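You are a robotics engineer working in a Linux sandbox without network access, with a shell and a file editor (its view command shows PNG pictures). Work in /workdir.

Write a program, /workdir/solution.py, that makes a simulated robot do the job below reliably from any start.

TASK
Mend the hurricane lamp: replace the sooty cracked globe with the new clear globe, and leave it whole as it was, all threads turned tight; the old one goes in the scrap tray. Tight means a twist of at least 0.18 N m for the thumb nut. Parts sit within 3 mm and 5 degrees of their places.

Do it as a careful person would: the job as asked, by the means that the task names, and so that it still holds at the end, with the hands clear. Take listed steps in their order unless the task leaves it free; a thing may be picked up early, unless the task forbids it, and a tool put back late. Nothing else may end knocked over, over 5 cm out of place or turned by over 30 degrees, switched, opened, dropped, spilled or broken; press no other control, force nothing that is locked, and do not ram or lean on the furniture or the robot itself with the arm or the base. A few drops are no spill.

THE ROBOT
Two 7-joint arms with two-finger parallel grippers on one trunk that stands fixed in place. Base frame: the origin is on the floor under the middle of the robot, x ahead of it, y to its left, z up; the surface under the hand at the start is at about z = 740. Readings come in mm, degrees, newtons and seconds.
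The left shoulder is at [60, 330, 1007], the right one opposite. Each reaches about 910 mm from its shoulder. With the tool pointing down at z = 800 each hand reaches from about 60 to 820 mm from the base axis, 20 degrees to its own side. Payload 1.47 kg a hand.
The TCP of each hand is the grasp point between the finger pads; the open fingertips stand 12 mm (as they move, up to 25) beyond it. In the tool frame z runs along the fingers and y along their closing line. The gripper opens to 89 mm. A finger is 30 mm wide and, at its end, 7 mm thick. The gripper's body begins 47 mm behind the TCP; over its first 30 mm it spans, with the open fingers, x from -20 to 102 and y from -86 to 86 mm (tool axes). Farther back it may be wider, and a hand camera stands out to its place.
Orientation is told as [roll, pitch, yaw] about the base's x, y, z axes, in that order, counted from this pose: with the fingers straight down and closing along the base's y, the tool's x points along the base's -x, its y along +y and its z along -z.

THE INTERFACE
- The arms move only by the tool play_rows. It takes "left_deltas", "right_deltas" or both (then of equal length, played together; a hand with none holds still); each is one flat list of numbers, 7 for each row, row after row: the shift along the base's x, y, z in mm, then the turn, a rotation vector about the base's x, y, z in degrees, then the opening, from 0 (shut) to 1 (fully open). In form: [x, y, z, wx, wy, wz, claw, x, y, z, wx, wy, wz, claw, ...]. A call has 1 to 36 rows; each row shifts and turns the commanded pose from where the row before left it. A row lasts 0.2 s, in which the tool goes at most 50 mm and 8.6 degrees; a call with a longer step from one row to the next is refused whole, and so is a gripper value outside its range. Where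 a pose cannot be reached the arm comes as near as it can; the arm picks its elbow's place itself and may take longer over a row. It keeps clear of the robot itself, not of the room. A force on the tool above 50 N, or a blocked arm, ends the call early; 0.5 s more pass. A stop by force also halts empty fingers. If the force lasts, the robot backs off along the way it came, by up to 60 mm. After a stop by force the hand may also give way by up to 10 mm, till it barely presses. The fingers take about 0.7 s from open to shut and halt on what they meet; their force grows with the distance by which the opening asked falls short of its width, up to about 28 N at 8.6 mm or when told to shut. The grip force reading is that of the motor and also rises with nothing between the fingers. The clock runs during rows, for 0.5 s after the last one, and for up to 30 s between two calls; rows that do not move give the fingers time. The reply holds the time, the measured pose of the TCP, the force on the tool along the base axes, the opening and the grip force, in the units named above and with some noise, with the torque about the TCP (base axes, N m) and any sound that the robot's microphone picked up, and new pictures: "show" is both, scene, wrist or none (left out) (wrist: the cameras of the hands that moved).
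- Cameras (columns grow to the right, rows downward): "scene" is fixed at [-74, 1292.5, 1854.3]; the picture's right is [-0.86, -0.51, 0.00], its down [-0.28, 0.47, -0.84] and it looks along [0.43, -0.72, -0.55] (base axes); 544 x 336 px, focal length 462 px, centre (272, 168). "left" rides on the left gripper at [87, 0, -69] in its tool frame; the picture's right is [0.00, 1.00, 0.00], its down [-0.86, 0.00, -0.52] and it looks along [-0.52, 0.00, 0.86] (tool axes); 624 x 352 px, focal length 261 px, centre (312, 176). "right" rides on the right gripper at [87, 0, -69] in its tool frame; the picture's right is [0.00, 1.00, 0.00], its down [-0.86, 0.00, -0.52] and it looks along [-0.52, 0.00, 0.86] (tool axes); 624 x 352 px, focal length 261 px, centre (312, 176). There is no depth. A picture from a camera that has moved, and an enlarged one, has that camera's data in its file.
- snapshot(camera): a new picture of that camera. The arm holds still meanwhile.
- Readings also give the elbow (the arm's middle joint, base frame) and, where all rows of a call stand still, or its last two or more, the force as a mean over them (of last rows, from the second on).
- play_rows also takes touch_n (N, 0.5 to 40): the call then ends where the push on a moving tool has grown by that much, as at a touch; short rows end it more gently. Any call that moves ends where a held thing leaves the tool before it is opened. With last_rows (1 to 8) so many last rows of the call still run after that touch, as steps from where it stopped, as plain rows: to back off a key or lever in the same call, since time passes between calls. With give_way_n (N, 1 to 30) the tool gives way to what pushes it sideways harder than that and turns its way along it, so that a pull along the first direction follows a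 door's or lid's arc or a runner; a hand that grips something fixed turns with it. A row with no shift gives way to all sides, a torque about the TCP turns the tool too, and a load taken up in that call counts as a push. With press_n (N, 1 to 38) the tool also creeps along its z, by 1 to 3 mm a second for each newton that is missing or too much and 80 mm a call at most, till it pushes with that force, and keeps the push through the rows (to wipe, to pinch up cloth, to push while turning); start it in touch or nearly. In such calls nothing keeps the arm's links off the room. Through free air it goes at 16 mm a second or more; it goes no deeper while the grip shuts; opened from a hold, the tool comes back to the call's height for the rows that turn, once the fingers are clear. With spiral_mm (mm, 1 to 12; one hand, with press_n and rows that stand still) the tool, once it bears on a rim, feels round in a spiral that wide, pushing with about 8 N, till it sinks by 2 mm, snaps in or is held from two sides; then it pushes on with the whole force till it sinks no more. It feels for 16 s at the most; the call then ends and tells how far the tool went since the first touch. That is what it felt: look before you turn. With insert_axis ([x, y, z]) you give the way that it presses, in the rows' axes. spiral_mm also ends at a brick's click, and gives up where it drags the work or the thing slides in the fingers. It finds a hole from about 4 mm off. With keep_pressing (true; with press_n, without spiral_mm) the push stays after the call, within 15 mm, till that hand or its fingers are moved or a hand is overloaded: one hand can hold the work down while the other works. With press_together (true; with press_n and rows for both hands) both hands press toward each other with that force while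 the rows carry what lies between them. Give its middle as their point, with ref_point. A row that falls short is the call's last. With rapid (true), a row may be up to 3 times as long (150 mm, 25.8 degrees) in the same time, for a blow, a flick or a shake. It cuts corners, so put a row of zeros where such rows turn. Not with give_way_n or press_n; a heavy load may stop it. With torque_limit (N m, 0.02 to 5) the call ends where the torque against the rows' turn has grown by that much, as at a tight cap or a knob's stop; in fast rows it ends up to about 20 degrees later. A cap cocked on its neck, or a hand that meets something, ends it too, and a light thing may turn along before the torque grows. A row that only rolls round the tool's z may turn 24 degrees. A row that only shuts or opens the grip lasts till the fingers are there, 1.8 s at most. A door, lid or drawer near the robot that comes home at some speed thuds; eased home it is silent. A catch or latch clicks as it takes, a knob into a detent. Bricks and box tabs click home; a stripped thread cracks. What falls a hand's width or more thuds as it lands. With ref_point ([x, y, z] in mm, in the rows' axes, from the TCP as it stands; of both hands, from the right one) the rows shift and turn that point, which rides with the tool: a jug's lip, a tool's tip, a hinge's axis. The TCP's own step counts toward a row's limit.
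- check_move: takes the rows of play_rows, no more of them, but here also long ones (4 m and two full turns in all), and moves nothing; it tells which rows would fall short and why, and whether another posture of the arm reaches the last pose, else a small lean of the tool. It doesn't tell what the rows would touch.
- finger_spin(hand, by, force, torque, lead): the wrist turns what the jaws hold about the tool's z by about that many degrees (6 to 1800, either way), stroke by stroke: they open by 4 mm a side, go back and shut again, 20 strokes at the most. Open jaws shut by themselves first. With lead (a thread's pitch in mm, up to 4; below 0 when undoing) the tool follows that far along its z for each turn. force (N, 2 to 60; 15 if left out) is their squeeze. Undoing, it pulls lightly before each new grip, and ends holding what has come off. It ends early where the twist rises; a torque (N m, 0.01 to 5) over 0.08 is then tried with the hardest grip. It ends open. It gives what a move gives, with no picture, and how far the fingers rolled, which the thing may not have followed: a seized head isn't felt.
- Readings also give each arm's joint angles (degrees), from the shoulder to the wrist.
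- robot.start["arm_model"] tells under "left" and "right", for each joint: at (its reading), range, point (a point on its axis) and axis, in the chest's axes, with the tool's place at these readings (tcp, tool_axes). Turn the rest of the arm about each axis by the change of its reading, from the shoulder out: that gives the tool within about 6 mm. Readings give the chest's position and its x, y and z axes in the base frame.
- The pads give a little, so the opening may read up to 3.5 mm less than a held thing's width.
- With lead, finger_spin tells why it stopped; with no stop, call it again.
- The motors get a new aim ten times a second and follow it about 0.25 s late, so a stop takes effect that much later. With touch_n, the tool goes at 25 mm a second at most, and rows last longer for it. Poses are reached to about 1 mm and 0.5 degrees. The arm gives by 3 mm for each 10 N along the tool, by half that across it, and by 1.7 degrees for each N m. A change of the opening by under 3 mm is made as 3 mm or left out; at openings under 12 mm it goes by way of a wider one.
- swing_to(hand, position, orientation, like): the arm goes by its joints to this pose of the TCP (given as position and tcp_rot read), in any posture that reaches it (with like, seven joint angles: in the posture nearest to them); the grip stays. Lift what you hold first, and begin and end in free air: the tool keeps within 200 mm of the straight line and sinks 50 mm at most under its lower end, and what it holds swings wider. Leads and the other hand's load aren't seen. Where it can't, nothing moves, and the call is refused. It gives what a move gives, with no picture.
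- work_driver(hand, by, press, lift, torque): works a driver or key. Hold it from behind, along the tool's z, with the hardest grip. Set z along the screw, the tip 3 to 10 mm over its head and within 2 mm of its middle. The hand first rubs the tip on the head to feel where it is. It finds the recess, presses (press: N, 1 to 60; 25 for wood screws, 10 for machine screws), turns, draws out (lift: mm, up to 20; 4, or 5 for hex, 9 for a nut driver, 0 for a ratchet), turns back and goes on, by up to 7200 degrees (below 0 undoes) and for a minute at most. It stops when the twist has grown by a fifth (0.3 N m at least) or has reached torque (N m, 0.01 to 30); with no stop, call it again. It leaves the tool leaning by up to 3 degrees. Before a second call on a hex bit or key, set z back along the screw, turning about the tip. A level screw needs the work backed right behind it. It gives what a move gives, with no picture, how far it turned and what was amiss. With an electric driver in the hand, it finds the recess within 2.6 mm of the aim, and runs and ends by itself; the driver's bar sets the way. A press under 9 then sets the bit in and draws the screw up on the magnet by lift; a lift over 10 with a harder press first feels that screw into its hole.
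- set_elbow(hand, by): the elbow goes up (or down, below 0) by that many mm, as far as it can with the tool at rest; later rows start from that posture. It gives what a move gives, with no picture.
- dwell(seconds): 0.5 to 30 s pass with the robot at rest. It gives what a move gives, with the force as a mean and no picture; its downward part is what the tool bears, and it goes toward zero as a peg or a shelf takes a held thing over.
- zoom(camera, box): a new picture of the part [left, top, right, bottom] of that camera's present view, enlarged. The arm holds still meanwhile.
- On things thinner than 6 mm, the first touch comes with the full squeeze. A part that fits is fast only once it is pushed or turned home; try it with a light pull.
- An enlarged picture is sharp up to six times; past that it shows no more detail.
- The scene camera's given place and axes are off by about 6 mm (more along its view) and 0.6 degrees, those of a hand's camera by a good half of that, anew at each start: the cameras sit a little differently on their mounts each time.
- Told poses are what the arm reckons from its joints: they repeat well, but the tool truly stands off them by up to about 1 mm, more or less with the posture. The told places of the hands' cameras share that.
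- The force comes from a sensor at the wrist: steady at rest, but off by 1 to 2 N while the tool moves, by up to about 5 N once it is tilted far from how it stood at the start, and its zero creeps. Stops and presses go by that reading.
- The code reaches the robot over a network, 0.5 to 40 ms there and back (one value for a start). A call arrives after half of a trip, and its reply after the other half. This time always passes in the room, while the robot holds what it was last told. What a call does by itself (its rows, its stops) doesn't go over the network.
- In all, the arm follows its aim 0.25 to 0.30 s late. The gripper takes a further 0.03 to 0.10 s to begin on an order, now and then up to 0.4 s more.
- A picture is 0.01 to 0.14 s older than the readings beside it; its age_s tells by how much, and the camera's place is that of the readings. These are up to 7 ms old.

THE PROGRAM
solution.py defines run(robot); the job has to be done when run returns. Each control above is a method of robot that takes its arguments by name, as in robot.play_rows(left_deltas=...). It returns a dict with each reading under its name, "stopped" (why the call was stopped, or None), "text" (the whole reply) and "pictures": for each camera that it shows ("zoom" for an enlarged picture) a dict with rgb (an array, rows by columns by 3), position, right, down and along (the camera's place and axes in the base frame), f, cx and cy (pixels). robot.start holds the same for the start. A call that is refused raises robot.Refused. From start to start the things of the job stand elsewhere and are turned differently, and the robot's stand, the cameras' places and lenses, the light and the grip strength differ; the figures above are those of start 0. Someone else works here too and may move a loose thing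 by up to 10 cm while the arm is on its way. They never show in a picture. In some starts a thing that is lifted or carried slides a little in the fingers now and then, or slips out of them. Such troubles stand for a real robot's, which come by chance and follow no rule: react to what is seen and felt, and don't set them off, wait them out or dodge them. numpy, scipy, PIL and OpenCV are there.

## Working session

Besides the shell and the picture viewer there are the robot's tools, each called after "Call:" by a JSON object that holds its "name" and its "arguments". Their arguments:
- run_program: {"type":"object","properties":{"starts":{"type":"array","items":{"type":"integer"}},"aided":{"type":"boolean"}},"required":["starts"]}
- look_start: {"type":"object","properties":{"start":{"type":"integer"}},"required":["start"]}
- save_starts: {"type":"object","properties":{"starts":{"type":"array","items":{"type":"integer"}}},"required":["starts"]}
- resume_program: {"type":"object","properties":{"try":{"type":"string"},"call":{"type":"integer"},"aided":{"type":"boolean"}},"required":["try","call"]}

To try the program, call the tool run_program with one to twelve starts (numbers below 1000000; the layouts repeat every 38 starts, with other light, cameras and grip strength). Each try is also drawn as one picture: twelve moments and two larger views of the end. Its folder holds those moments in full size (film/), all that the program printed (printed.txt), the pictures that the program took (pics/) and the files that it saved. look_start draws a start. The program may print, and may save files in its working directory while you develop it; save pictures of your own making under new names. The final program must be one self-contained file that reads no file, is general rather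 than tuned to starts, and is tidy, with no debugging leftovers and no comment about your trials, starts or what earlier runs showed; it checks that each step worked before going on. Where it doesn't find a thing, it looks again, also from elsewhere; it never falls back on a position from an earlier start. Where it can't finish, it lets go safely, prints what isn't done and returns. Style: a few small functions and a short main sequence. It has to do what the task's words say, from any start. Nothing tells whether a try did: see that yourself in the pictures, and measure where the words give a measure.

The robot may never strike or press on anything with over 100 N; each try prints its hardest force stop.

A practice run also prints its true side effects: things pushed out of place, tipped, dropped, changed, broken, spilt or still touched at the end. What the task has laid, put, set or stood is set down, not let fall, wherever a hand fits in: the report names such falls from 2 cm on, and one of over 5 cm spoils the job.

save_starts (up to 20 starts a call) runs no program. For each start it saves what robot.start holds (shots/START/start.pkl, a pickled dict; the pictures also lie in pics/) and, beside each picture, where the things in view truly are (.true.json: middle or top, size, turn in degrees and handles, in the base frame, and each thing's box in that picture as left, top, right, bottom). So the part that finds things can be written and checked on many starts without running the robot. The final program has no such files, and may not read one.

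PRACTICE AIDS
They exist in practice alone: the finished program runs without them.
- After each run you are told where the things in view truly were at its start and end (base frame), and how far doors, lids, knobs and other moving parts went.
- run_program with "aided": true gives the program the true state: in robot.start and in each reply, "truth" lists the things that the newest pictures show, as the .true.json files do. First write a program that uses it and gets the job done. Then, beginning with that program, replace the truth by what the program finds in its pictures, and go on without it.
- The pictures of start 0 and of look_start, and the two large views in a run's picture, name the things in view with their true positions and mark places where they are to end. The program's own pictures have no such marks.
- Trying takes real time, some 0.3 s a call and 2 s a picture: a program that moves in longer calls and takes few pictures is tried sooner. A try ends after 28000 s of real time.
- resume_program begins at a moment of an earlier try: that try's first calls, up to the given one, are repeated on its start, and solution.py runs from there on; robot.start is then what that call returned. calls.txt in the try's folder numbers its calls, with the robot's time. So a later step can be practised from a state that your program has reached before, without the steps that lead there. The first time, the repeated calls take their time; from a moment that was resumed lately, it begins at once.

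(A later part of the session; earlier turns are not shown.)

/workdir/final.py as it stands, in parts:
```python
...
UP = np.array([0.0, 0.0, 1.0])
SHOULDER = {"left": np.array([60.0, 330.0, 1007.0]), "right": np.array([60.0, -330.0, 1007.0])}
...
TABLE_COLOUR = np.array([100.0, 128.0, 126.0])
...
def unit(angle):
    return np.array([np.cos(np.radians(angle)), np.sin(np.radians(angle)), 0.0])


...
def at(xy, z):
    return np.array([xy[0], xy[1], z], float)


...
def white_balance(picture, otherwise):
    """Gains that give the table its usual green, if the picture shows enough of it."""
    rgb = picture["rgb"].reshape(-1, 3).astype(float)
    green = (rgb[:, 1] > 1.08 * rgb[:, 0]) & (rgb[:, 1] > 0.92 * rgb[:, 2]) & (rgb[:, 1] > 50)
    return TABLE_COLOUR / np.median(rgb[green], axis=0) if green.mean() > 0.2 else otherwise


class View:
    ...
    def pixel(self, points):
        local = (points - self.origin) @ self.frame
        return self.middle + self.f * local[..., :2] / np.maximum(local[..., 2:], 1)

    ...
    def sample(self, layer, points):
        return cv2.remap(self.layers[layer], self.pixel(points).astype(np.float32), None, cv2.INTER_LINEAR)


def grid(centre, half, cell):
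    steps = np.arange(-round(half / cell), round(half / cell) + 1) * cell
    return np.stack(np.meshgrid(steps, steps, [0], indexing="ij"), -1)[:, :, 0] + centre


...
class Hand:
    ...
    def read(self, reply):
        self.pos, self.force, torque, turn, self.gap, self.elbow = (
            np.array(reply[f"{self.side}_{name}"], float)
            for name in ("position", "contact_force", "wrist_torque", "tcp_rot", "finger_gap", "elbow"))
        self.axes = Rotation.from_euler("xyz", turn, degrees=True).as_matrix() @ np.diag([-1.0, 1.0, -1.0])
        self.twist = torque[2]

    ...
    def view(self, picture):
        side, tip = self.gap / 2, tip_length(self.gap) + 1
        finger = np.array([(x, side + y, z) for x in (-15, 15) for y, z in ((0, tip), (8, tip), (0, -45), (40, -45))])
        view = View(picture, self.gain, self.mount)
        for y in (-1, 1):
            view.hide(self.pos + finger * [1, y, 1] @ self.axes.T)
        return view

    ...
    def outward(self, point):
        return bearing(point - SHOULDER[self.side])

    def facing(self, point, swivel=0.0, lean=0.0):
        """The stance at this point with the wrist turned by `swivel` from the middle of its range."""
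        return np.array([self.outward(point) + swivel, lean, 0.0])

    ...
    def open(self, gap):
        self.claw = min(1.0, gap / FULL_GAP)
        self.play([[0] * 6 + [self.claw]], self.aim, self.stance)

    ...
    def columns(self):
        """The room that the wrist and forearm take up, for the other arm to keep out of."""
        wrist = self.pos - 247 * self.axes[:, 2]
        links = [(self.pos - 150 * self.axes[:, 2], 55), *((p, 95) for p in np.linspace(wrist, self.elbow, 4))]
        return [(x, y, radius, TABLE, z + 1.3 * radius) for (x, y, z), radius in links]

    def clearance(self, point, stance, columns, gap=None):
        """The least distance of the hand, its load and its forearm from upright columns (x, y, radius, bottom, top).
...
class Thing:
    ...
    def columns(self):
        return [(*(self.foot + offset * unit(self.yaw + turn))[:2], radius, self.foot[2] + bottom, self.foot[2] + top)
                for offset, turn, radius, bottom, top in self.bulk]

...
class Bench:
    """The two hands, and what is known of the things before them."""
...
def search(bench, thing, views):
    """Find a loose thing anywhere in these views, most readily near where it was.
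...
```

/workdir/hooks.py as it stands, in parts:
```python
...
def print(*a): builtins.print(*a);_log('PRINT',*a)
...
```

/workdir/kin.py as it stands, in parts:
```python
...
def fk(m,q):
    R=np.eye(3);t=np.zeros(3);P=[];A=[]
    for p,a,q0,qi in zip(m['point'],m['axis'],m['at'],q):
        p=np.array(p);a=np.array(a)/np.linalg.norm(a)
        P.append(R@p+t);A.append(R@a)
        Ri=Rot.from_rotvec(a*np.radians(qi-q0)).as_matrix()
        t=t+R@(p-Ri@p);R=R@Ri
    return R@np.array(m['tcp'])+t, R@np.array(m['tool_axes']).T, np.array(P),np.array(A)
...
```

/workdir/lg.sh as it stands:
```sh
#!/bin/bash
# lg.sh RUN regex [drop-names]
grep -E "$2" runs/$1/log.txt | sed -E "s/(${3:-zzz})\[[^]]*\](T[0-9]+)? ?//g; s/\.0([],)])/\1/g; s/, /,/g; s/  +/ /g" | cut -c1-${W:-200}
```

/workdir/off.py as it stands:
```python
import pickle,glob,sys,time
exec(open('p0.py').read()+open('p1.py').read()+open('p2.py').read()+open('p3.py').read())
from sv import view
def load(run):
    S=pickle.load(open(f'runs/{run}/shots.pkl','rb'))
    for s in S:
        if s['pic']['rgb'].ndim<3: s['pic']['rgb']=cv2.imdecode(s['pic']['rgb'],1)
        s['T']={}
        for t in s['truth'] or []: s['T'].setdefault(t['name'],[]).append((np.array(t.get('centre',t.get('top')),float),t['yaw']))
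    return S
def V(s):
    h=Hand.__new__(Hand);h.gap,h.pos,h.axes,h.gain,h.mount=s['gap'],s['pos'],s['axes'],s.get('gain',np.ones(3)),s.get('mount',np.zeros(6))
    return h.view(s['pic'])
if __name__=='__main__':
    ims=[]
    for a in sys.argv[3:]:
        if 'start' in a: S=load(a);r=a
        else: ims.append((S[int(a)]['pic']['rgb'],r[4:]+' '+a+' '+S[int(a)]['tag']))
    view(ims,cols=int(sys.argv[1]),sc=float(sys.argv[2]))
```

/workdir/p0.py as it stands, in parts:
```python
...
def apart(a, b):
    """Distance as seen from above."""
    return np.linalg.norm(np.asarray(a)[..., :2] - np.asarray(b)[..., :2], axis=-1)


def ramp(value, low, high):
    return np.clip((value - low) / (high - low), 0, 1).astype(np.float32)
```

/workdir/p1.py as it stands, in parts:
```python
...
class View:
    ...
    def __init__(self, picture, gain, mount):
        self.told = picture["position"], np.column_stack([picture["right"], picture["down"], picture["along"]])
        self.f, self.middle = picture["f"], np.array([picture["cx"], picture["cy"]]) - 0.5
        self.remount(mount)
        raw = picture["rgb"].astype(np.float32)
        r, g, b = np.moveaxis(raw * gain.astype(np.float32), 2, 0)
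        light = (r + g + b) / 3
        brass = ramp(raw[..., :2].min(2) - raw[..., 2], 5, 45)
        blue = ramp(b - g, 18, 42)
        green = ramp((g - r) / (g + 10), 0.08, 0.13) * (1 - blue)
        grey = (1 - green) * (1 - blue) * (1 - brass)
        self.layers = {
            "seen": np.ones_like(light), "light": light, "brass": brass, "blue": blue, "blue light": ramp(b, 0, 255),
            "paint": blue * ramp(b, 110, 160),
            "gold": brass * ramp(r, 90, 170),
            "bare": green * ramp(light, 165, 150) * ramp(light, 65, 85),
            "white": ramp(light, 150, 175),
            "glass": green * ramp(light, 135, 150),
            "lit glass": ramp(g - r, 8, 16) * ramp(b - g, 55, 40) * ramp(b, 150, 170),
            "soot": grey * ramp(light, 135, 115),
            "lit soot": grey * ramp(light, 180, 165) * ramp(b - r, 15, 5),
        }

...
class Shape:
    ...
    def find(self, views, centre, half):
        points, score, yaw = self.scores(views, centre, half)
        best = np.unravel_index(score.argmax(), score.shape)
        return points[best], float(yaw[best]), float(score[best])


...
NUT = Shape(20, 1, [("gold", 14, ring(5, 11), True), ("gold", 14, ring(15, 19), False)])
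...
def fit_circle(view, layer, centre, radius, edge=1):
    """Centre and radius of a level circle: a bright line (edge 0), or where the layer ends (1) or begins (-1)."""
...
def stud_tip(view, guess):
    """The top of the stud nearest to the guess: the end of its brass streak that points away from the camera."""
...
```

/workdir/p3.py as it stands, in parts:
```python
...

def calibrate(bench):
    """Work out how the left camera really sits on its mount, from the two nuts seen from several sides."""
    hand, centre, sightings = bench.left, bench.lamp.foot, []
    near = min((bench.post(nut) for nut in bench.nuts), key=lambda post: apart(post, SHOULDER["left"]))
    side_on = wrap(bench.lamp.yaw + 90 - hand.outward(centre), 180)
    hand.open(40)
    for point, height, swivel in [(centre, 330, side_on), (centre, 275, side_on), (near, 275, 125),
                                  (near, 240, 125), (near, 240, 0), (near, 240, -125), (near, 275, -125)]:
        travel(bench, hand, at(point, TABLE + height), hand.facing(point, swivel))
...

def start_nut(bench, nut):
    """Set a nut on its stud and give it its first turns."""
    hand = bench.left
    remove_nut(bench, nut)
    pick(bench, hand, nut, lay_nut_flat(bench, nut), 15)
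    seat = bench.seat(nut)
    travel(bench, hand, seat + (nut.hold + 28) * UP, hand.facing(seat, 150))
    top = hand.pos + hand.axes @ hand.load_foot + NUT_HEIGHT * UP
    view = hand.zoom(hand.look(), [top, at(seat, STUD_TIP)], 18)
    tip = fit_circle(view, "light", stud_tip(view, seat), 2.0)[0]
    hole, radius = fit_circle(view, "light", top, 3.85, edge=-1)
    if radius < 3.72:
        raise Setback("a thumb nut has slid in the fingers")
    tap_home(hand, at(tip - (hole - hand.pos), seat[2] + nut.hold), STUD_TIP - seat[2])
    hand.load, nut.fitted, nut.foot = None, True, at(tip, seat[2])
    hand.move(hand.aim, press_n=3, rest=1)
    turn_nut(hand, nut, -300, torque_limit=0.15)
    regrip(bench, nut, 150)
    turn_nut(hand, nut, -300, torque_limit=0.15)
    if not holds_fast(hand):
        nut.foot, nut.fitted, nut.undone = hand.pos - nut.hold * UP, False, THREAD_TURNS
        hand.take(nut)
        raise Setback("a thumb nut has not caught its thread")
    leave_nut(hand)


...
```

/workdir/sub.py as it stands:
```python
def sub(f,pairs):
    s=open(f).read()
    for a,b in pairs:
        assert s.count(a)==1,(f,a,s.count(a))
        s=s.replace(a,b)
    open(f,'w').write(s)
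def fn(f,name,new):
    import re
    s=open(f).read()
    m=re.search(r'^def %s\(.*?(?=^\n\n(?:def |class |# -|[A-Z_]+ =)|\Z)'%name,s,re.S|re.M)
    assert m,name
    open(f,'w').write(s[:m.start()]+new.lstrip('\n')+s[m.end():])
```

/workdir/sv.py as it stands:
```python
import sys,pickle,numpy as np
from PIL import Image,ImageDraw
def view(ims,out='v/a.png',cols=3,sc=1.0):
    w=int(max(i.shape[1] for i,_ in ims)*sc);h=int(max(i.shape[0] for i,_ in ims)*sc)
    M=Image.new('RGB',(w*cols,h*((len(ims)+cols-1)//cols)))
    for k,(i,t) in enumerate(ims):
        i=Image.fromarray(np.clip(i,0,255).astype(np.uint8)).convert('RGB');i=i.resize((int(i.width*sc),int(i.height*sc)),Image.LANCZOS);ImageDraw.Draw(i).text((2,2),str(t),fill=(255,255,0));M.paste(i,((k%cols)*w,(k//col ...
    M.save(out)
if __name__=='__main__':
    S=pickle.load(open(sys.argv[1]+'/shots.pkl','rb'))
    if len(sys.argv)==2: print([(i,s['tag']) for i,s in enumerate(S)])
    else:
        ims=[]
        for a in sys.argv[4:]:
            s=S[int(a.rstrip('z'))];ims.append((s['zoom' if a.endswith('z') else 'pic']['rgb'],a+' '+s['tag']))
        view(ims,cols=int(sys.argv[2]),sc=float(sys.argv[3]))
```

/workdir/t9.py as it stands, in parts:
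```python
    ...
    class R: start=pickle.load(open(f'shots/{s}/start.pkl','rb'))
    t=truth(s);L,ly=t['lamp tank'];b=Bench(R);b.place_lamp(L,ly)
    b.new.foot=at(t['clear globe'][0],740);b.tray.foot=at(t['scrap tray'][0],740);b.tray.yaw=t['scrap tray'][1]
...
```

```bash
cd /workdir && W=130 ./lg.sh 049_start125 'PIC|PRINT|NUT |fit_circle|place_lamp' 'clear|sooty|tray|crown|nut|tank' | sed -n 5,36p; python off.py 3 0.66 049_start125 4 6 8 87 99 107
```

```text
 14.0 place_lamp [645.5,117.5,740] 66.0 -> None
 19.2 PIC 4 call 15 snapshot 
 19.2 find NUT [673.16,179.62,911] 20 -> ([673.16,183.62,911],0,0.568)
 19.2 find NUT [617.84,55.38,911] 20 -> ([618.84,57.38,911],0,0.99)
 19.2 fit_circle gold [618.84,57.38,925] 12.6 -> ([618.74,57.44,925],12.5)
 20.3 PIC 5 call 17 snapshot 
 20.3 find NUT [673.16,179.62,911] 20 -> ([673.16,179.62,911],0,0.99)
 20.3 fit_circle gold [673.16,179.62,925] 12.6 -> ([673.2,179.57,925],12.5)
 20.3 find NUT [617.84,55.38,911] 20 -> ([617.84,55.38,911],0,0.988)
 20.3 fit_circle gold [617.84,55.38,925] 12.6 -> ([618.1,55.6,925],12.5)
 24.5 PIC 6 call 19 snapshot 
 24.5 find NUT [673.16,179.62,911] 20 -> ([687.16,172.62,911],0,0.235)
 24.5 find NUT [617.84,55.38,911] 20 -> ([614.84,59.38,911],0,0.625)
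 27.6 PIC 7 call 22 snapshot 
 27.6 find NUT [673.16,179.62,911] 20 -> ([683.16,169.62,911],0,0.235)
 27.6 find NUT [617.84,55.38,911] 20 -> ([615.84,60.38,911],0,0.766)
 31.8 PIC 8 call 24 snapshot 
 31.8 find NUT [673.16,179.62,911] 20 -> ([674.16,179.62,911],0,0.804)
 31.8 fit_circle gold [674.16,179.62,925] 12.6 -> ([673.39,180.93,925],12.7)
 31.8 find NUT [617.84,55.38,911] 20 -> ([617.84,57.38,911],0,0.879)
 31.8 fit_circle gold [617.84,57.38,925] 12.6 -> ([617.73,56.13,925],12.8)
 36.0 PIC 9 call 26 snapshot 
 36.0 find NUT [673.16,179.62,911] 20 -> ([654.16,185.62,911],0,0.212)
 36.0 find NUT [617.84,55.38,911] 20 -> ([612.84,56.38,911],0,0.97)
 36.0 fit_circle gold [612.84,56.38,925] 12.6 -> ([613.69,55.92,925],12.5)
 36.9 PIC 10 call 28 snapshot 
 36.9 find NUT [673.16,179.62,911] 20 -> ([656.16,174.62,911],0,0.236)
 36.9 find NUT [617.84,55.38,911] 20 -> ([614.84,55.38,911],0,0.99)
 36.9 fit_circle gold [614.84,55.38,925] 12.6 -> ([614.37,55.87,925],12.7)
 36.9 PRINT get bearings: the nuts do not stand where the lamp was seen
 53.7 PIC 11 call 39 snapshot 
 55.8 PIC 12 call 41 snapshot 
```

View /workdir/v/a.png

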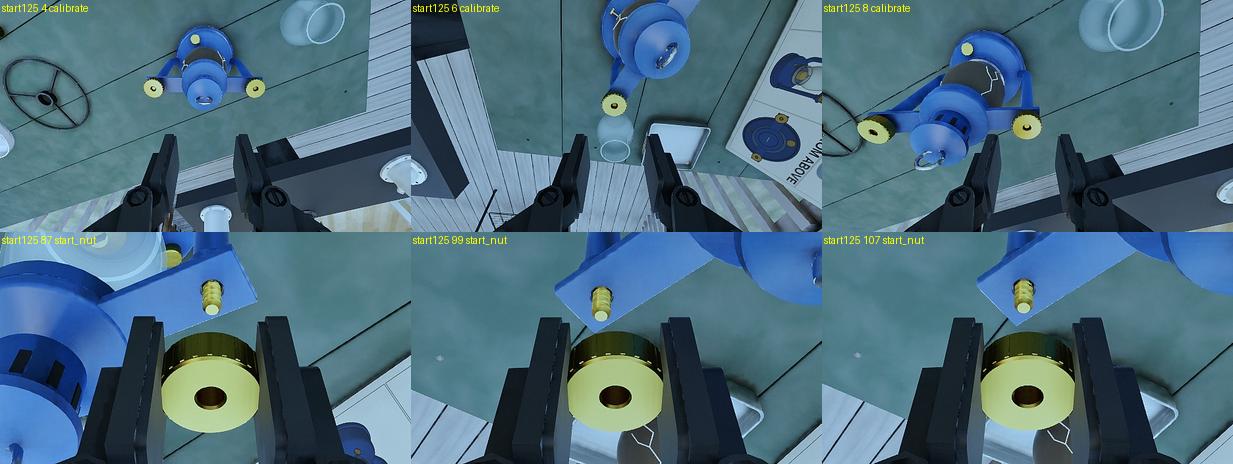

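```bash
cd /workdir && cat > t.py <<'E'
exec(open('off.py').read().split("if __name__")[0])
S=load('049_start125');ims=[]
for k in (4,5,6,7):
    v=V(S[k]);print(k,S[k]['gain'].round(2))
    for c,_ in S[k]['T']['thumb nut']:
        p=v.pixel(at(c,925)+7*unit(0)).astype(int);
        if 0<=p[1]<352 and 0<=p[0]<624: print('  ',S[k]['pic']['rgb'][p[1],p[0]],{n:round(float(l[p[1],p[0]]),2) for n,l in v.layers.items() if n in('brass','gold','seen')})
    if k in(4,6): ims.append((np.dstack([v.layers['gold'],v.layers['brass'],v.layers['seen']*.3])*255,k))
v=V(S[99]);c=np.array([617.38,57.62,922]);g=grid(c,7,0.05)
ims.append((np.dstack([v.sample('light',g)]*3),'light'));ims.append((np.dstack([cv2.remap(S[99]['pic']['rgb'][...,i],v.pixel(g).astype(np.float32),None,1) for i in range(3)]),'rgb'))
view(ims,cols=2,sc=0.9)
E
python t.py
```

```text
4 [1.18 1.04 0.97]
   [189 208 165] {'seen': 1.0, 'brass': 0.47, 'gold': 0.47}
   [174 191 121] {'seen': 1.0, 'brass': 1.0, 'gold': 1.0}
5 [1.19 1.02 0.95]
   [171 181  94] {'seen': 1.0, 'brass': 1.0, 'gold': 1.0}
   [166 183 115] {'seen': 1.0, 'brass': 1.0, 'gold': 1.0}
6 [1.25 1.07 0.99]
   [169 192 139] {'seen': 1.0, 'brass': 0.62, 'gold': 0.62}
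7 [1.41 1.19 1.09]
   [173 198 141] {'seen': 1.0, 'brass': 0.68, 'gold': 0.68}
```

View /workdir/v/a.png

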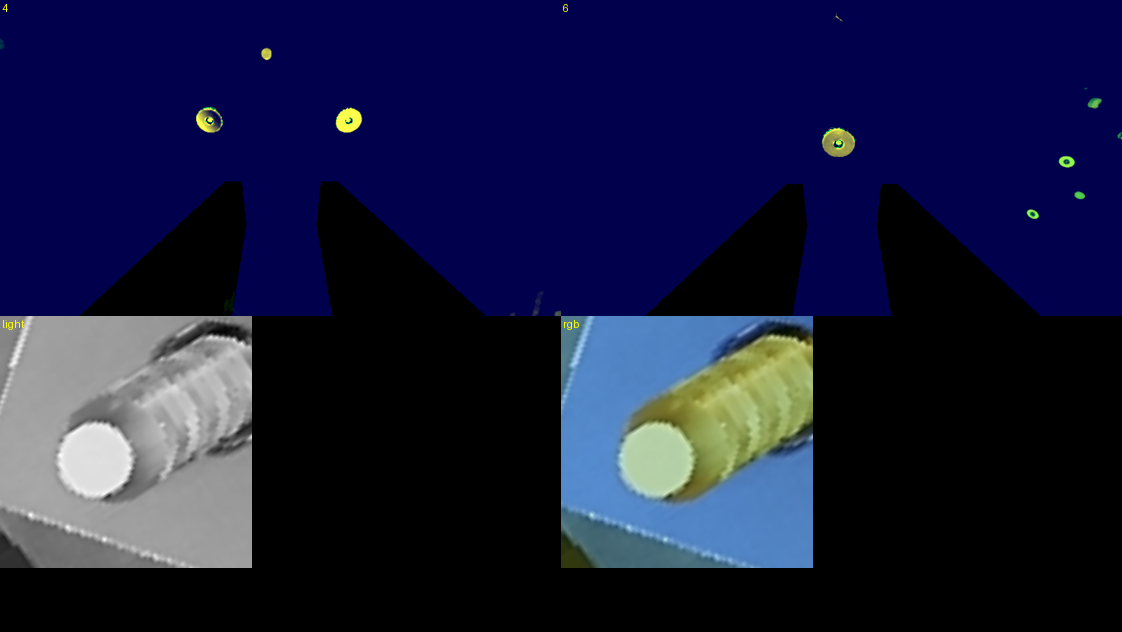

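```bash
cd /workdir && cat > t.py <<'E'
exec(open('off.py').read().split("if __name__")[0])
import os
rows=[]
for r in sorted(os.listdir('runs')):
    if r[:3] not in('036','038','040','049'): continue
    S=load(r);N={0:[],1:[]};W={0:[],1:[]};G=[];F={0:[],1:[]}
    for s in S:
        if s['zoom'] or s['side']!='left': continue
        v=V(s);raw=s['pic']['rgb'].astype(np.float32);G.append(s['gain'])
        for m,g in((0,np.ones(3)),(1,s['gain']/s['gain'][1])):
            im=(raw*g).astype(np.float32);v.layers['y']=im[...,:2].min(2)-im[...,2]
            for c,_ in s['T'].get('thumb nut',[]):
                P=c+7*UP+np.array([[8*unit(a) for a in range(0,360,30)]])
                if v.sample('seen',P).min()>.9 and np.median(v.sample('light',P))>120 and np.median(v.sample('blue',P))<.2: N[m].append(np.median(v.sample('y',P)))
            if s['tag'].endswith('survey'):
                w=v.layers['light']>160;W[m].append(np.percentile(v.layers['y'][w],90));F[m].append((v.layers['y']>25).mean()*100)
    print(r[4:],np.median(G,0).round(2),'nut raw/bal',*(np.percentile(N[m],[3,50]).round() for m in(0,1)),'white90',*(np.round(np.mean(W[m])) for m in(0,1)),'frac',*(np.round(np.mean(F[m]),1) for m in(0,1)))
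E
python t.py
```

```text
start102 [0.94 0.96 0.93] nut raw/bal [ -5. 101.] [  1. 103.] white90 -2.0 -1.0 frac 0.5 0.5
start112 [1.04 1.05 1.03] nut raw/bal [27. 93.] [28. 95.] white90 1.0 2.0 frac 0.5 0.5
start41 [0.98 1.01 1.  ] nut raw/bal [47. 84.] [47. 86.] white90 2.0 -1.0 frac 0.7 0.7
start45 [1.11 1.09 1.09] nut raw/bal [59. 81.] [59. 83.] white90 -0.0 0.0 frac 0.6 0.7
start76 [0.9  0.9  0.88] nut raw/bal [45. 82.] [51. 88.] white90 -8.0 -2.0 frac 0.5 0.5
start77 [0.96 0.95 0.95] nut raw/bal [ 49. 101.] [ 48. 101.] white90 1.0 -0.0 frac 0.6 0.6
start78 [0.93 0.94 0.94] nut raw/bal [22. 91.] [24. 92.] white90 4.0 -1.0 frac 0.7 0.7
start80 [0.85 0.93 0.96] nut raw/bal [ 82. 109.] [ 58. 102.] white90 15.0 3.0 frac 0.8 0.7
start81 [0.98 1.02 1.03] nut raw/bal [55. 88.] [50. 85.] white90 6.0 -2.0 frac 0.5 0.5
start84 [0.83 0.86 0.88] nut raw/bal [ 35. 103.] [23. 97.] white90 8.0 -2.0 frac 0.8 0.7
start86 [1.05 1.05 1.05] nut raw/bal [65. 93.] [66. 94.] white90 -1.0 -2.0 frac 0.2 0.2
start87 [0.93 0.97 0.97] nut raw/bal [12. 84.] [ 4. 85.] white90 4.0 -3.0 frac 0.4 0.4
start100 [0.96 0.96 0.93] nut raw/bal [59. 93.] [61. 98.] white90 -3.0 1.0 frac 0.4 0.4
start101 [0.96 0.97 0.96] nut raw/bal [ 66. 100.] [ 64. 100.] white90 2.0 0.0 frac 0.5 0.5
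start103 [0.94 0.93 0.9 ] nut raw/bal [60. 88.] [65. 93.] white90 -3.0 5.0 frac 0.5 0.6
start88 [0.95 0.96 0.95] nut raw/bal [30. 84.] [32. 86.] white90 0.0 -4.0 frac 0.5 0.5
start90 [1.   1.   0.98] nut raw/bal [ 67. 101.] [ 68. 102.] white90 -0.0 1.0 frac 0.4 0.4
start91 [0.83 0.85 0.85] nut raw/bal [ 42. 100.] [38. 98.] white90 3.0 -1.0 frac 0.4 0.4
start92 [1.02 1.07 1.1 ] nut raw/bal [42. 94.] [38. 92.] white90 3.0 -5.0 frac 0.5 0.4
start94 [1.01 1.04 1.03] nut raw/bal [10. 88.] [ 9. 88.] white90 4.0 2.0 frac 0.5 0.6
start96 [0.88 0.9  0.91] nut raw/bal [ 41. 108.] [ 39. 105.] white90 8.0 -2.0 frac 0.6 0.6
start97 [0.92 0.95 0.93] nut raw/bal [ 7. 84.] [ 5. 86.] white90 -2.0 -3.0 frac 0.6 0.6
start98 [1.   0.99 0.97] nut raw/bal [37. 85.] [40. 89.] white90 -2.0 3.0 frac 0.7 0.7
start99 [1.03 1.02 1.  ] nut raw/bal [ 44. 104.] [ 47. 106.] white90 -3.0 1.0 frac 0.4 0.4
start114 [0.95 0.99 1.02] nut raw/bal [62. 99.] [58. 97.] white90 9.0 -1.0 frac 0.7 0.6
start115 [1.01 1.02 0.98] nut raw/bal [31. 78.] [39. 83.] white90 -8.0 -2.0 frac 0.5 0.6
start116 [1.09 1.05 1.02] nut raw/bal [22. 91.] [29. 94.] white90 -7.0 1.0 frac 0.7 0.7
start117 [0.93 0.9  0.84] nut raw/bal [24. 78.] [40. 87.] white90 -18.0 3.0 frac 0.5 0.7
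start118 [1.02 1.   0.98] nut raw/bal [64. 94.] [66. 96.] white90 2.0 5.0 frac 0.6 0.7
start119 [1.16 1.08 1.03] nut raw/bal [51. 83.] [60. 88.] white90 -15.0 2.0 frac 0.4 0.5
start120 [1.   1.04 1.06] nut raw/bal [ 3. 91.] [-8. 88.] white90 11.0 2.0 frac 0.7 0.7
start121 [0.97 1.   1.01] nut raw/bal [55. 85.] [53. 84.] white90 3.0 -1.0 frac 0.7 0.6
start122 [1.1  1.08 1.05] nut raw/bal [37. 83.] [41. 86.] white90 -4.0 3.0 frac 0.6 0.6
start123 [1.   0.98 0.95] nut raw/bal [ 58. 104.] [ 59. 105.] white90 -8.0 -2.0 frac 0.3 0.3
start124 [0.93 0.95 0.94] nut raw/bal [ -3. 100.] [ -1. 102.] white90 1.0 -5.0 frac 0.3 0.3
start141 [0.88 0.88 0.86] nut raw/bal [44. 95.] [48. 99.] white90 -2.0 2.0 frac 0.5 0.6
start125 [1.2  1.06 0.98] nut raw/bal [-19.  46.] [24. 76.] white90 -40.0 -5.0 frac 0.2 0.4
start126 [0.91 0.9  0.87] nut raw/bal [ 24. 101.] [ 33. 105.] white90 -6.0 6.0 frac 0.5 0.5
start127 [1.02 0.99 0.95] nut raw/bal [38. 79.] [43. 86.] white90 -7.0 5.0 frac 0.6 0.7
start128 [1.05 1.08 1.06] nut raw/bal [35. 90.] [36. 93.] white90 2.0 1.0 frac 0.4 0.5
start129 [0.99 1.02 1.04] nut raw/bal [ 5. 85.] [-4. 84.] white90 3.0 -4.0 frac 0.5 0.5
start130 [0.98 0.97 0.94] nut raw/bal [ 9. 85.] [14. 89.] white90 -9.0 -4.0 frac 0.5 0.5
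start131 [0.97 0.95 0.91] nut raw/bal [-1. 83.] [ 9. 88.] white90 -9.0 1.0 frac 0.4 0.4
start132 [0.93 0.95 0.94] nut raw/bal [32. 84.] [28. 85.] white90 0.0 -5.0 frac 0.6 0.6
start133 [1.03 1.04 1.02] nut raw/bal [-1. 87.] [ 4. 89.] white90 0.0 -1.0 frac 0.6 0.6
start134 [1.08 1.   0.95] nut raw/bal [29. 84.] [47. 91.] white90 -21.0 -2.0 frac 0.4 0.5
start135 [0.83 0.9  0.92] nut raw/bal [ 28. 104.] [ 15. 101.] white90 12.0 -0.0 frac 0.7 0.7
start136 [0.93 0.95 0.95] nut raw/bal [55. 82.] [55. 83.] white90 3.0 1.0 frac 0.7 0.7
```

```bash
cd /workdir && cat > t.py <<'E'
exec(open('off.py').read().split("if __name__")[0])
def wb(picture, gain):
    rgb = picture["rgb"][::2, ::2].reshape(-1, 3).astype(float)
    for _ in range(3):
        r, g, b = (rgb * gain).T
        green = (g > 1.12 * r) & (g > 0.88 * b) & (g > 50)
        if green.mean() > 0.2:
            gain = TABLE_COLOUR / np.median(rgb[green], axis=0)
    return gain
for side in('left','right'):
  for cast in ([1,1,1],[1.22,1,.85],[.8,1,1.15]):
    E=[];E0=[];fr=[]
    for s in range(38):
        p=pickle.load(open(f'shots/{s}/start.pkl','rb'))['pictures'][side];g0=white_balance(p,np.ones(3))
        q=dict(rgb=np.clip(p['rgb']*np.array(cast),0,255));top=q['rgb'][:80].reshape(-1,3)
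        first=TABLE_COLOUR/np.median(top,0);g=wb(q,first)*cast
        E0.append(np.log(first*cast/g0));E.append(np.log(g/g0))
    E=np.array(E);E0=np.array(E0);print(side,cast,abs(E0-E0[:,1:2]).max(0).round(2),abs(E-E[:,1:2]).max(0).round(2),np.sort(abs(E-E[:,1:2]).max(1))[-4:].round(2))
E
python t.py
```

```text
left [1, 1, 1] [0.23 0.   0.07] [0.14 0.   0.04] [0.01 0.01 0.01 0.14]
left [1.22, 1, 0.85] [0.23 0.   0.07] [0.14 0.   0.04] [0.01 0.01 0.02 0.14]
left [0.8, 1, 1.15] [0.23 0.   0.07] [0.14 0.   0.04] [0.01 0.01 0.01 0.14]
right [1, 1, 1] [0.23 0.   0.07] [0.23 0.   0.08] [0.21 0.22 0.22 0.23]
right [1.22, 1, 0.85] [0.23 0.   0.07] [0.23 0.   0.08] [0.21 0.22 0.22 0.23]
right [0.8, 1, 1.15] [0.23 0.   0.07] [0.23 0.   0.08] [0.21 0.22 0.22 0.23]
```

```bash
cd /workdir && python - <<'E'
from sub import *
fn('p1.py','white_balance','''
def white_balance(picture, gain):
    """Gains that give the table its usual green, if the picture shows enough of it; `gain` is a first guess."""
    rgb = picture["rgb"][::2, ::2].reshape(-1, 3).astype(float)
    for _ in range(3):
        r, g, b = (rgb * gain).T
        green = (g > 1.09 * r) & (g > 0.86 * b) & (g > 50)
        if green.mean() > 0.2:
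            gain = TABLE_COLOUR / np.median(rgb[green], axis=0)
    return gain
''')
sub('p1.py',[('''        raw = picture["rgb"].astype(np.float32)
        r, g, b = np.moveaxis(raw * gain.astype(np.float32), 2, 0)
''','''        r, g, b = np.moveaxis((picture["rgb"] * gain).astype(np.float32), 2, 0)
'''),('ramp(raw[..., :2].min(2) - raw[..., 2], 5, 45)','ramp(np.minimum(r, g) - b, 5, 45)')])
E
cat > t.py <<'E'
exec(open('off.py').read().split("if __name__")[0])
import os
old={};exec(open('p0.py').read()+open('p1_v4.py').read(),old)
def VO(s):
    global View
    k=View;View=old['View'];v=V(s);View=k;return v
for r in sorted(os.listdir('runs')):
    if r[:3] not in('040','049'): continue
    S=load(r);g=white_balance(S[0]['pic'],np.ones(3));dg=[];sc=[];st=[];nt=[]
    for s in S:
        if s['side']!='left': continue
        vo=VO(s)
        if not s['zoom']:
            g=white_balance(s['pic'],g);dg.append(abs(np.log(g/s['gain'])).max());T=s['T']
        s['gain']=g;v=V(s)
        if s['tag'].endswith('calibrate'):
            for c,_ in T.get('thumb nut',[]): sc.append([NUT.find([w],c-7*UP,8)[2] for w in(vo,v)])
        if s['zoom'] and s['tag'].endswith('start_nut') and 'lamp tank' in T:
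            L,y=T['lamp tank'][0];p=min((L+68*unit(y+k) for k in(0,180)),key=lambda p:apart(p,s['pos']));o=[]
            for w in (vo,v):
                try: t=stud_tip(w,p);c=fit_circle(w,'light',t,2.)[0];o.append('%.1f'%apart(t,c))
                except Setback as e: o.append('X')
            st.append('/'.join(o))
    print(r[4:],'dg %.2f'%max(dg),(np.array(sc)>.8).sum(0),st)
E
python t.py
```

```text
start114 dg 0.15 [13 12] ['0.2/0.3', '0.3/0.4']
start115 dg 0.20 [11 11] ['0.4/0.3', '0.3/0.3']
start116 dg 0.18 [13 13] ['0.4/0.2', '0.4/0.3']
start117 dg 0.26 [10 10] ['0.4/0.3', '0.4/0.2']
start118 dg 0.21 [10 10] ['0.3/0.3', '0.3/0.2']
start119 dg 0.19 [11 11] ['0.5/0.3', '0.4/0.2']
start120 dg 0.15 [13 13] ['0.3/0.3', '0.2/0.2']
start121 dg 0.24 [12 12] []
start122 dg 0.24 [10 10] ['0.3/0.2', '0.3/0.1']
start123 dg 0.13 [12 12] ['0.4/0.2', '0.3/0.3']
start124 dg 0.29 [10 10] ['0.3/0.3', '0.3/0.3']
start141 dg 0.20 [9 9] ['0.4/0.4', '0.4/0.3']
start125 dg 0.20 [28 40] ['X/0.3', 'X/0.3', 'X/0.2', '1.8/0.2', '1.8/0.2']
start126 dg 0.18 [14 14] ['0.4/0.3', '0.4/0.3']
start127 dg 0.26 [10 10] ['0.3/0.2', '0.4/0.2']
start128 dg 0.12 [11 11] ['0.3/0.3', '0.3/0.2']
start129 dg 0.22 [10 10] ['0.3/0.3', '0.3/0.3']
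start130 dg 0.18 [13 13] ['0.4/0.3', '0.4/0.3']
start131 dg 0.27 [13 13] ['0.2/0.1', '0.3/0.2']
start132 dg 0.22 [10 10] ['0.3/0.3', '0.3/0.3']
start133 dg 0.19 [10 10] ['0.2/0.2', '0.2/0.2']
start134 dg 0.14 [11 11] ['0.5/0.3', '0.4/0.3']
start135 dg 0.23 [11 11] []
start136 dg 0.22 [12 12] ['0.3/0.3', '0.3/0.3']
```

```bash
cd /workdir && cat > t.py <<'E'
exec(open('off.py').read().split("if __name__")[0])
import os
def wb(picture, gain,n,a,c):
    rgb = picture["rgb"][::2, ::2].reshape(-1, 3).astype(float)
    for _ in range(n):
        r, g, b = (rgb * gain).T
        green = (g > a * r) & (g > c * b) & (g > 50)
        if green.mean() > 0.2:
            gain = TABLE_COLOUR / np.median(rgb[green], axis=0)
    return gain
opts=[(3,1.09,.86),(3,1.12,.92),(1,1.12,.92),(3,1.15,.92)];ER=[];tags=[]
for r in sorted(os.listdir('runs')):
    if r[:3] not in('049',): continue
    S=load(r);G=[np.ones(3)]*len(opts)
    for k,s in enumerate(S):
        if s['side']!='left' or s['zoom']: continue
        v=V(s);G=[wb(s['pic'],g,*o) for g,o in zip(G,opts)]
        P=grid(np.array([500,250,740.]),220,4).reshape(-1,3);px=v.pixel(P).astype(int);ok=(px>=0).all(1)&(px<[624,352]).all(1);px=px[ok]
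        c=s['pic']['rgb'][px[:,1],px[:,0]].astype(float);c=c[(c[:,1]>1.08*c[:,0])&(c[:,1]>.85*c[:,2])&(c[:,1]>40)]
        if len(c)<1500: continue
        ref=TABLE_COLOUR/np.median(c,0);ER.append([np.log(g/ref) for g in [s['gain']]+G]);tags.append((r,k,s['tag']))
ER=np.array(ER)
for i in range(ER.shape[1]):
    e=ER[:,i];ch=abs(e-e[:,1:2]).max(1);print((['old']+opts)[i],'level',np.percentile(e[:,1],[0,1,50,99,100]).round(2),'chroma',np.percentile(ch,[50,99,100]).round(3),tags[abs(e[:,1]).argmax()])
E
python t.py
```

```text
old level [-0.31 -0.17  0.    0.18  0.27] chroma [0.012 0.043 0.069] ('049_start130', 26, 'scrap_old_globe/sight_tray')
(3, 1.09, 0.86) level [-0.26 -0.05  0.01  0.09  0.15] chroma [0.01  0.036 0.059] ('049_start130', 26, 'scrap_old_globe/sight_tray')
(3, 1.12, 0.92) level [-0.26 -0.05  0.01  0.09  0.15] chroma [0.01  0.038 0.059] ('049_start130', 26, 'scrap_old_globe/sight_tray')
(1, 1.12, 0.92) level [-0.26 -0.05  0.01  0.09  0.15] chroma [0.01  0.038 0.059] ('049_start130', 26, 'scrap_old_globe/sight_tray')
(3, 1.15, 0.92) level [-0.26 -0.05  0.01  0.09  0.15] chroma [0.011 0.036 0.059] ('049_start130', 26, 'scrap_old_globe/sight_tray')
```

```bash
cd /workdir && for r in 049_start134 049_start136 040_start122; do echo == $r; W=175 ./lg.sh $r 'place_lamp|PRINT|grasp R|pinpoint|grasp L thumb' 'xx' | grep -B3 'no free way'; done; grep -n "def " kin.py
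```

```text
== 049_start134
 51.9 place_lamp [627.34,141.97,925] -49.1 -> None
 70.2 grasp R lamp -> None pos [573.9,195.6,878] F [0.3,0.7,0.8] tw -0.06 gap 13.7 J [70,57,-13,71,-76,65,-57]
 70.2 > pinpoint L thumb nut [-21.37,0,0]
 71.5 PRINT remove nut: there is no free way
== 049_start136
 798.9 place_lamp [597.14,71.76,927.17] 87.8 -> None
 815.5 grasp R lamp -> None pos [590.9,141,879.2] F [-0.8,-0.7,-1.2] tw 0.15 gap 13.7 J [54,42,1,89,-87,55,-56]
 815.5 > pinpoint L thumb nut [-31.39,0,0]
 816.2 PRINT tighten nut: there is no free way
--
 850.2 place_lamp [597.16,71.72,927.17] 87.9 -> None
 867.9 grasp R lamp -> None pos [591.2,140.4,878.9] F [-1,0.3,-1.2] tw 0.18 gap 13.7 J [54,42,1,90,-87,54,-56]
 867.9 > pinpoint L thumb nut [-31.39,0,0]
 869.1 PRINT tighten nut: there is no free way
== 040_start122
 756.4 place_lamp [496.59,10.1,927.17] 76.9 -> None
 773.1 grasp R lamp -> None pos [503.4,78.7,879.2] F [-1,0.6,1.1] tw -0.09 gap 13.4 J [74,31,-16,108,-74,58,-48]
 773.1 > pinpoint L thumb nut [-42.52,0,0]
 774.1 PRINT tighten nut: there is no free way
--
 801.4 place_lamp [496.13,10.48,927.17] 76.8 -> None
 819.6 grasp R lamp -> None pos [503,79,879.5] F [-1.3,0.4,1.2] tw -0.02 gap 13.4 J [74,31,-16,108,-74,58,-48]
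 819.6 > pinpoint L thumb nut [-42.52,0,0]
 820.8 PRINT tighten nut: there is no free way
4:def fk(m,q):
12:def truth(s):
```

```bash
cd /workdir && cat kin.py; python - <<'E'
import pickle,numpy as np
s=pickle.load(open('/workdir/shots/0/start.pkl','rb'));m=s['arm_model']['right']
print({k:(v if k!='joints' else [np.round(j['point']) for j in v]) for k,v in m.items()} if isinstance(m,dict) else m)
E
```

```text
import numpy as np, pickle, json
from scipy.spatial.transform import Rotation as Rot
R0=np.diag([-1.,1,-1])
def fk(m,q):
    R=np.eye(3);t=np.zeros(3);P=[];A=[]
    for p,a,q0,qi in zip(m['point'],m['axis'],m['at'],q):
        p=np.array(p);a=np.array(a)/np.linalg.norm(a)
        P.append(R@p+t);A.append(R@a)
        Ri=Rot.from_rotvec(a*np.radians(qi-q0)).as_matrix()
        t=t+R@(p-Ri@p);R=R@Ri
    return R@np.array(m['tcp'])+t, R@np.array(m['tool_axes']).T, np.array(P),np.array(A)
def truth(s):
    th={}
    for c in ['scene','left','right']:
        for t in json.load(open(f'shots/{s}/pics/000_{c}.true.json'))['things']:
            th[(t['name'],tuple(t.get('centre',t.get('top'))))]=t
    o={'nuts':[]}
    for (n,c),t in th.items():
        if n=='thumb nut': o['nuts'].append(np.array(c))
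        else: o[n]=(np.array(c),t['yaw'])
    return o
if __name__=='__main__':
    d=pickle.load(open('shots/0/start.pkl','rb'))
    for h in ['left','right']:
        p,R,P,A=fk(d['arm_model'][h],[0]*7)
        print(h,p.round(1),R.round(2),P.round(1),A.round(2),sep='\n')
    L=np.array([60,330]);Rr=np.array([60,-330])
    for s in range(38):
        o=truth(s); d=pickle.load(open(f'shots/{s}/start.pkl','rb'))
        f=lambda c:'%3d/%3d'%(np.linalg.norm(c[:2]-L),np.linalg.norm(c[:2]-Rr))
        la=o['lamp tank'][0]
        print(s,'lamp',f(la),'nuts',*[f(n) for n in o['nuts']],'globe',f(o['clear globe'][0]),'tray',f(o['scrap tray'][0]),'d_lg %d d_lt %d d_gt %d'%tuple(np.linalg.norm((a-b)[:2]) for a,b in [(la,o['clear globe'][0]),(la,o['scrap tray'][0]),(o['clear globe'][0],o['scrap tray'][0])]),np.round(d['left_joint angles']).astype(int),np.round(d['right_joint angles']).astype(int))
{'at': [38.32, -6.59, 3.34, 103.87, 0.38, 82.72, -138.33], 'range': [[-175.0, 175.0], [-116.0, 118.0], [-175.0, 175.0], [-3.0, 181.0], [-175.0, 175.0], [-95.0, 178.0], [-175.0, 175.0]], 'point': [[60.0, -330.0, 0.0], [60.0, -330.0, 0.0], [33.6, -350.8, 291.1], [72.6, -316.2, 297.1], [333.6, -83.7, 330.5], [333.6, -83.7, 330.5], [390.5, -33.3, 233.5]], 'axis': [[0.0, 0.0, 1.0], [-0.6201, 0.7845, 0.0], [-0.09, -0.0712, 0.9934], [-0.6645, 0.7473, -0.0067], [0.7418, 0.6585, -0.1269], [-0.6639, 0.7478, -0.0001], [-0.0001, -0.0002, -1.0]], 'slides': [False, False, False, False, False, False, False], 'tcp': [390.5, -33.3, 83.7], 'tool_axes': [[-1.0, 0.0013, 0.0001], [0.0013, 1.0, -0.0002], [-0.0001, -0.0002, -1.0]]}
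```

```bash
cd /workdir && cat > t.py <<'E'
import os,re,pickle
from kin import fk
exec(open('final.py').read())
class R: start=pickle.load(open('shots/0/start.pkl','rb'))
b=Bench(R);m=R.start['arm_model']['right'];out=[]
for r in sorted(os.listdir('runs')):
    if r[:3] not in('040','049'): continue
    L=open(f'runs/{r}/log.txt').read().split('\n');lamp=None
    for i,l in enumerate(L):
        g=re.search(r'place_lamp (\[.*?\]) (\S+)',l)
        if g: lamp=(np.array(eval(g[1])),float(g[2]))
        if 'grasp R lamp' in l:
            J=eval(l.split(' J ')[1]);p,Rm,P,A=fk(m,J);h=b.right;h.pos=p+1007*UP;h.axes=Rm;h.elbow=P[3]+1007*UP
            fail='no free way' in L[i+2] or any('no free way' in x for x in L[i:i+40] if 'remove nut' in x)
            hd=float(re.search(r'\[(.*?),',L[i+1])[1]);posts=[lamp[0]+68*unit(lamp[1]+k) for k in(0,180)]
            nuts=posts if float(l.split()[0])<200 else [min(posts,key=lambda q:abs(b.left.outward(q)-hd))]
            f=lambda:min(b.left.clearance(at(n,1015),b.left.facing(n),np.array(h.columns()),44) for n in nuts)
            true=f();e0=h.elbow;w=h.pos-247*Rm[:,2];h.elbow=(w+SHOULDER['right'])/2+200*UP
            out.append((round(true),round(f()),fail,r[9:],(e0-h.elbow).round().tolist()))
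for o in sorted(out)[:14]: print(o)
print(len(out),np.percentile([o[4] for o in out],[5,50,95],axis=0))
E
python t.py
```

```text
(-74, -94, False, '141', [-29.0, -56.0, -100.0])
(-61, -84, True, '122', [-49.0, -56.0, 36.0])
(-61, -84, True, '122', [-49.0, -56.0, 36.0])
(-60, -82, True, '136', [-16.0, -64.0, -6.0])
(-59, -101, False, '125', [-27.0, -55.0, -126.0])
(-59, -81, False, '132', [-4.0, -67.0, -33.0])
(-58, -79, False, '127', [-10.0, -63.0, -22.0])
(-58, -79, True, '136', [-14.0, -63.0, -4.0])
(-46, -67, True, '134', [-36.0, -41.0, -50.0])
(-34, -39, False, '116', [1.0, -63.0, -27.0])
(-32, -32, False, '130', [8.0, -63.0, 7.0])
(-31, -31, False, '126', [4.0, -58.0, -26.0])
(-30, -50, False, '119', [-27.0, -49.0, -69.0])
(-30, -30, False, '114', [17.0, -71.0, 41.0])
73 [[-87.4 -69.2 -94.6]
 [-32.  -41.   15. ]
 [ 19.8  43.6  83.4]]
```

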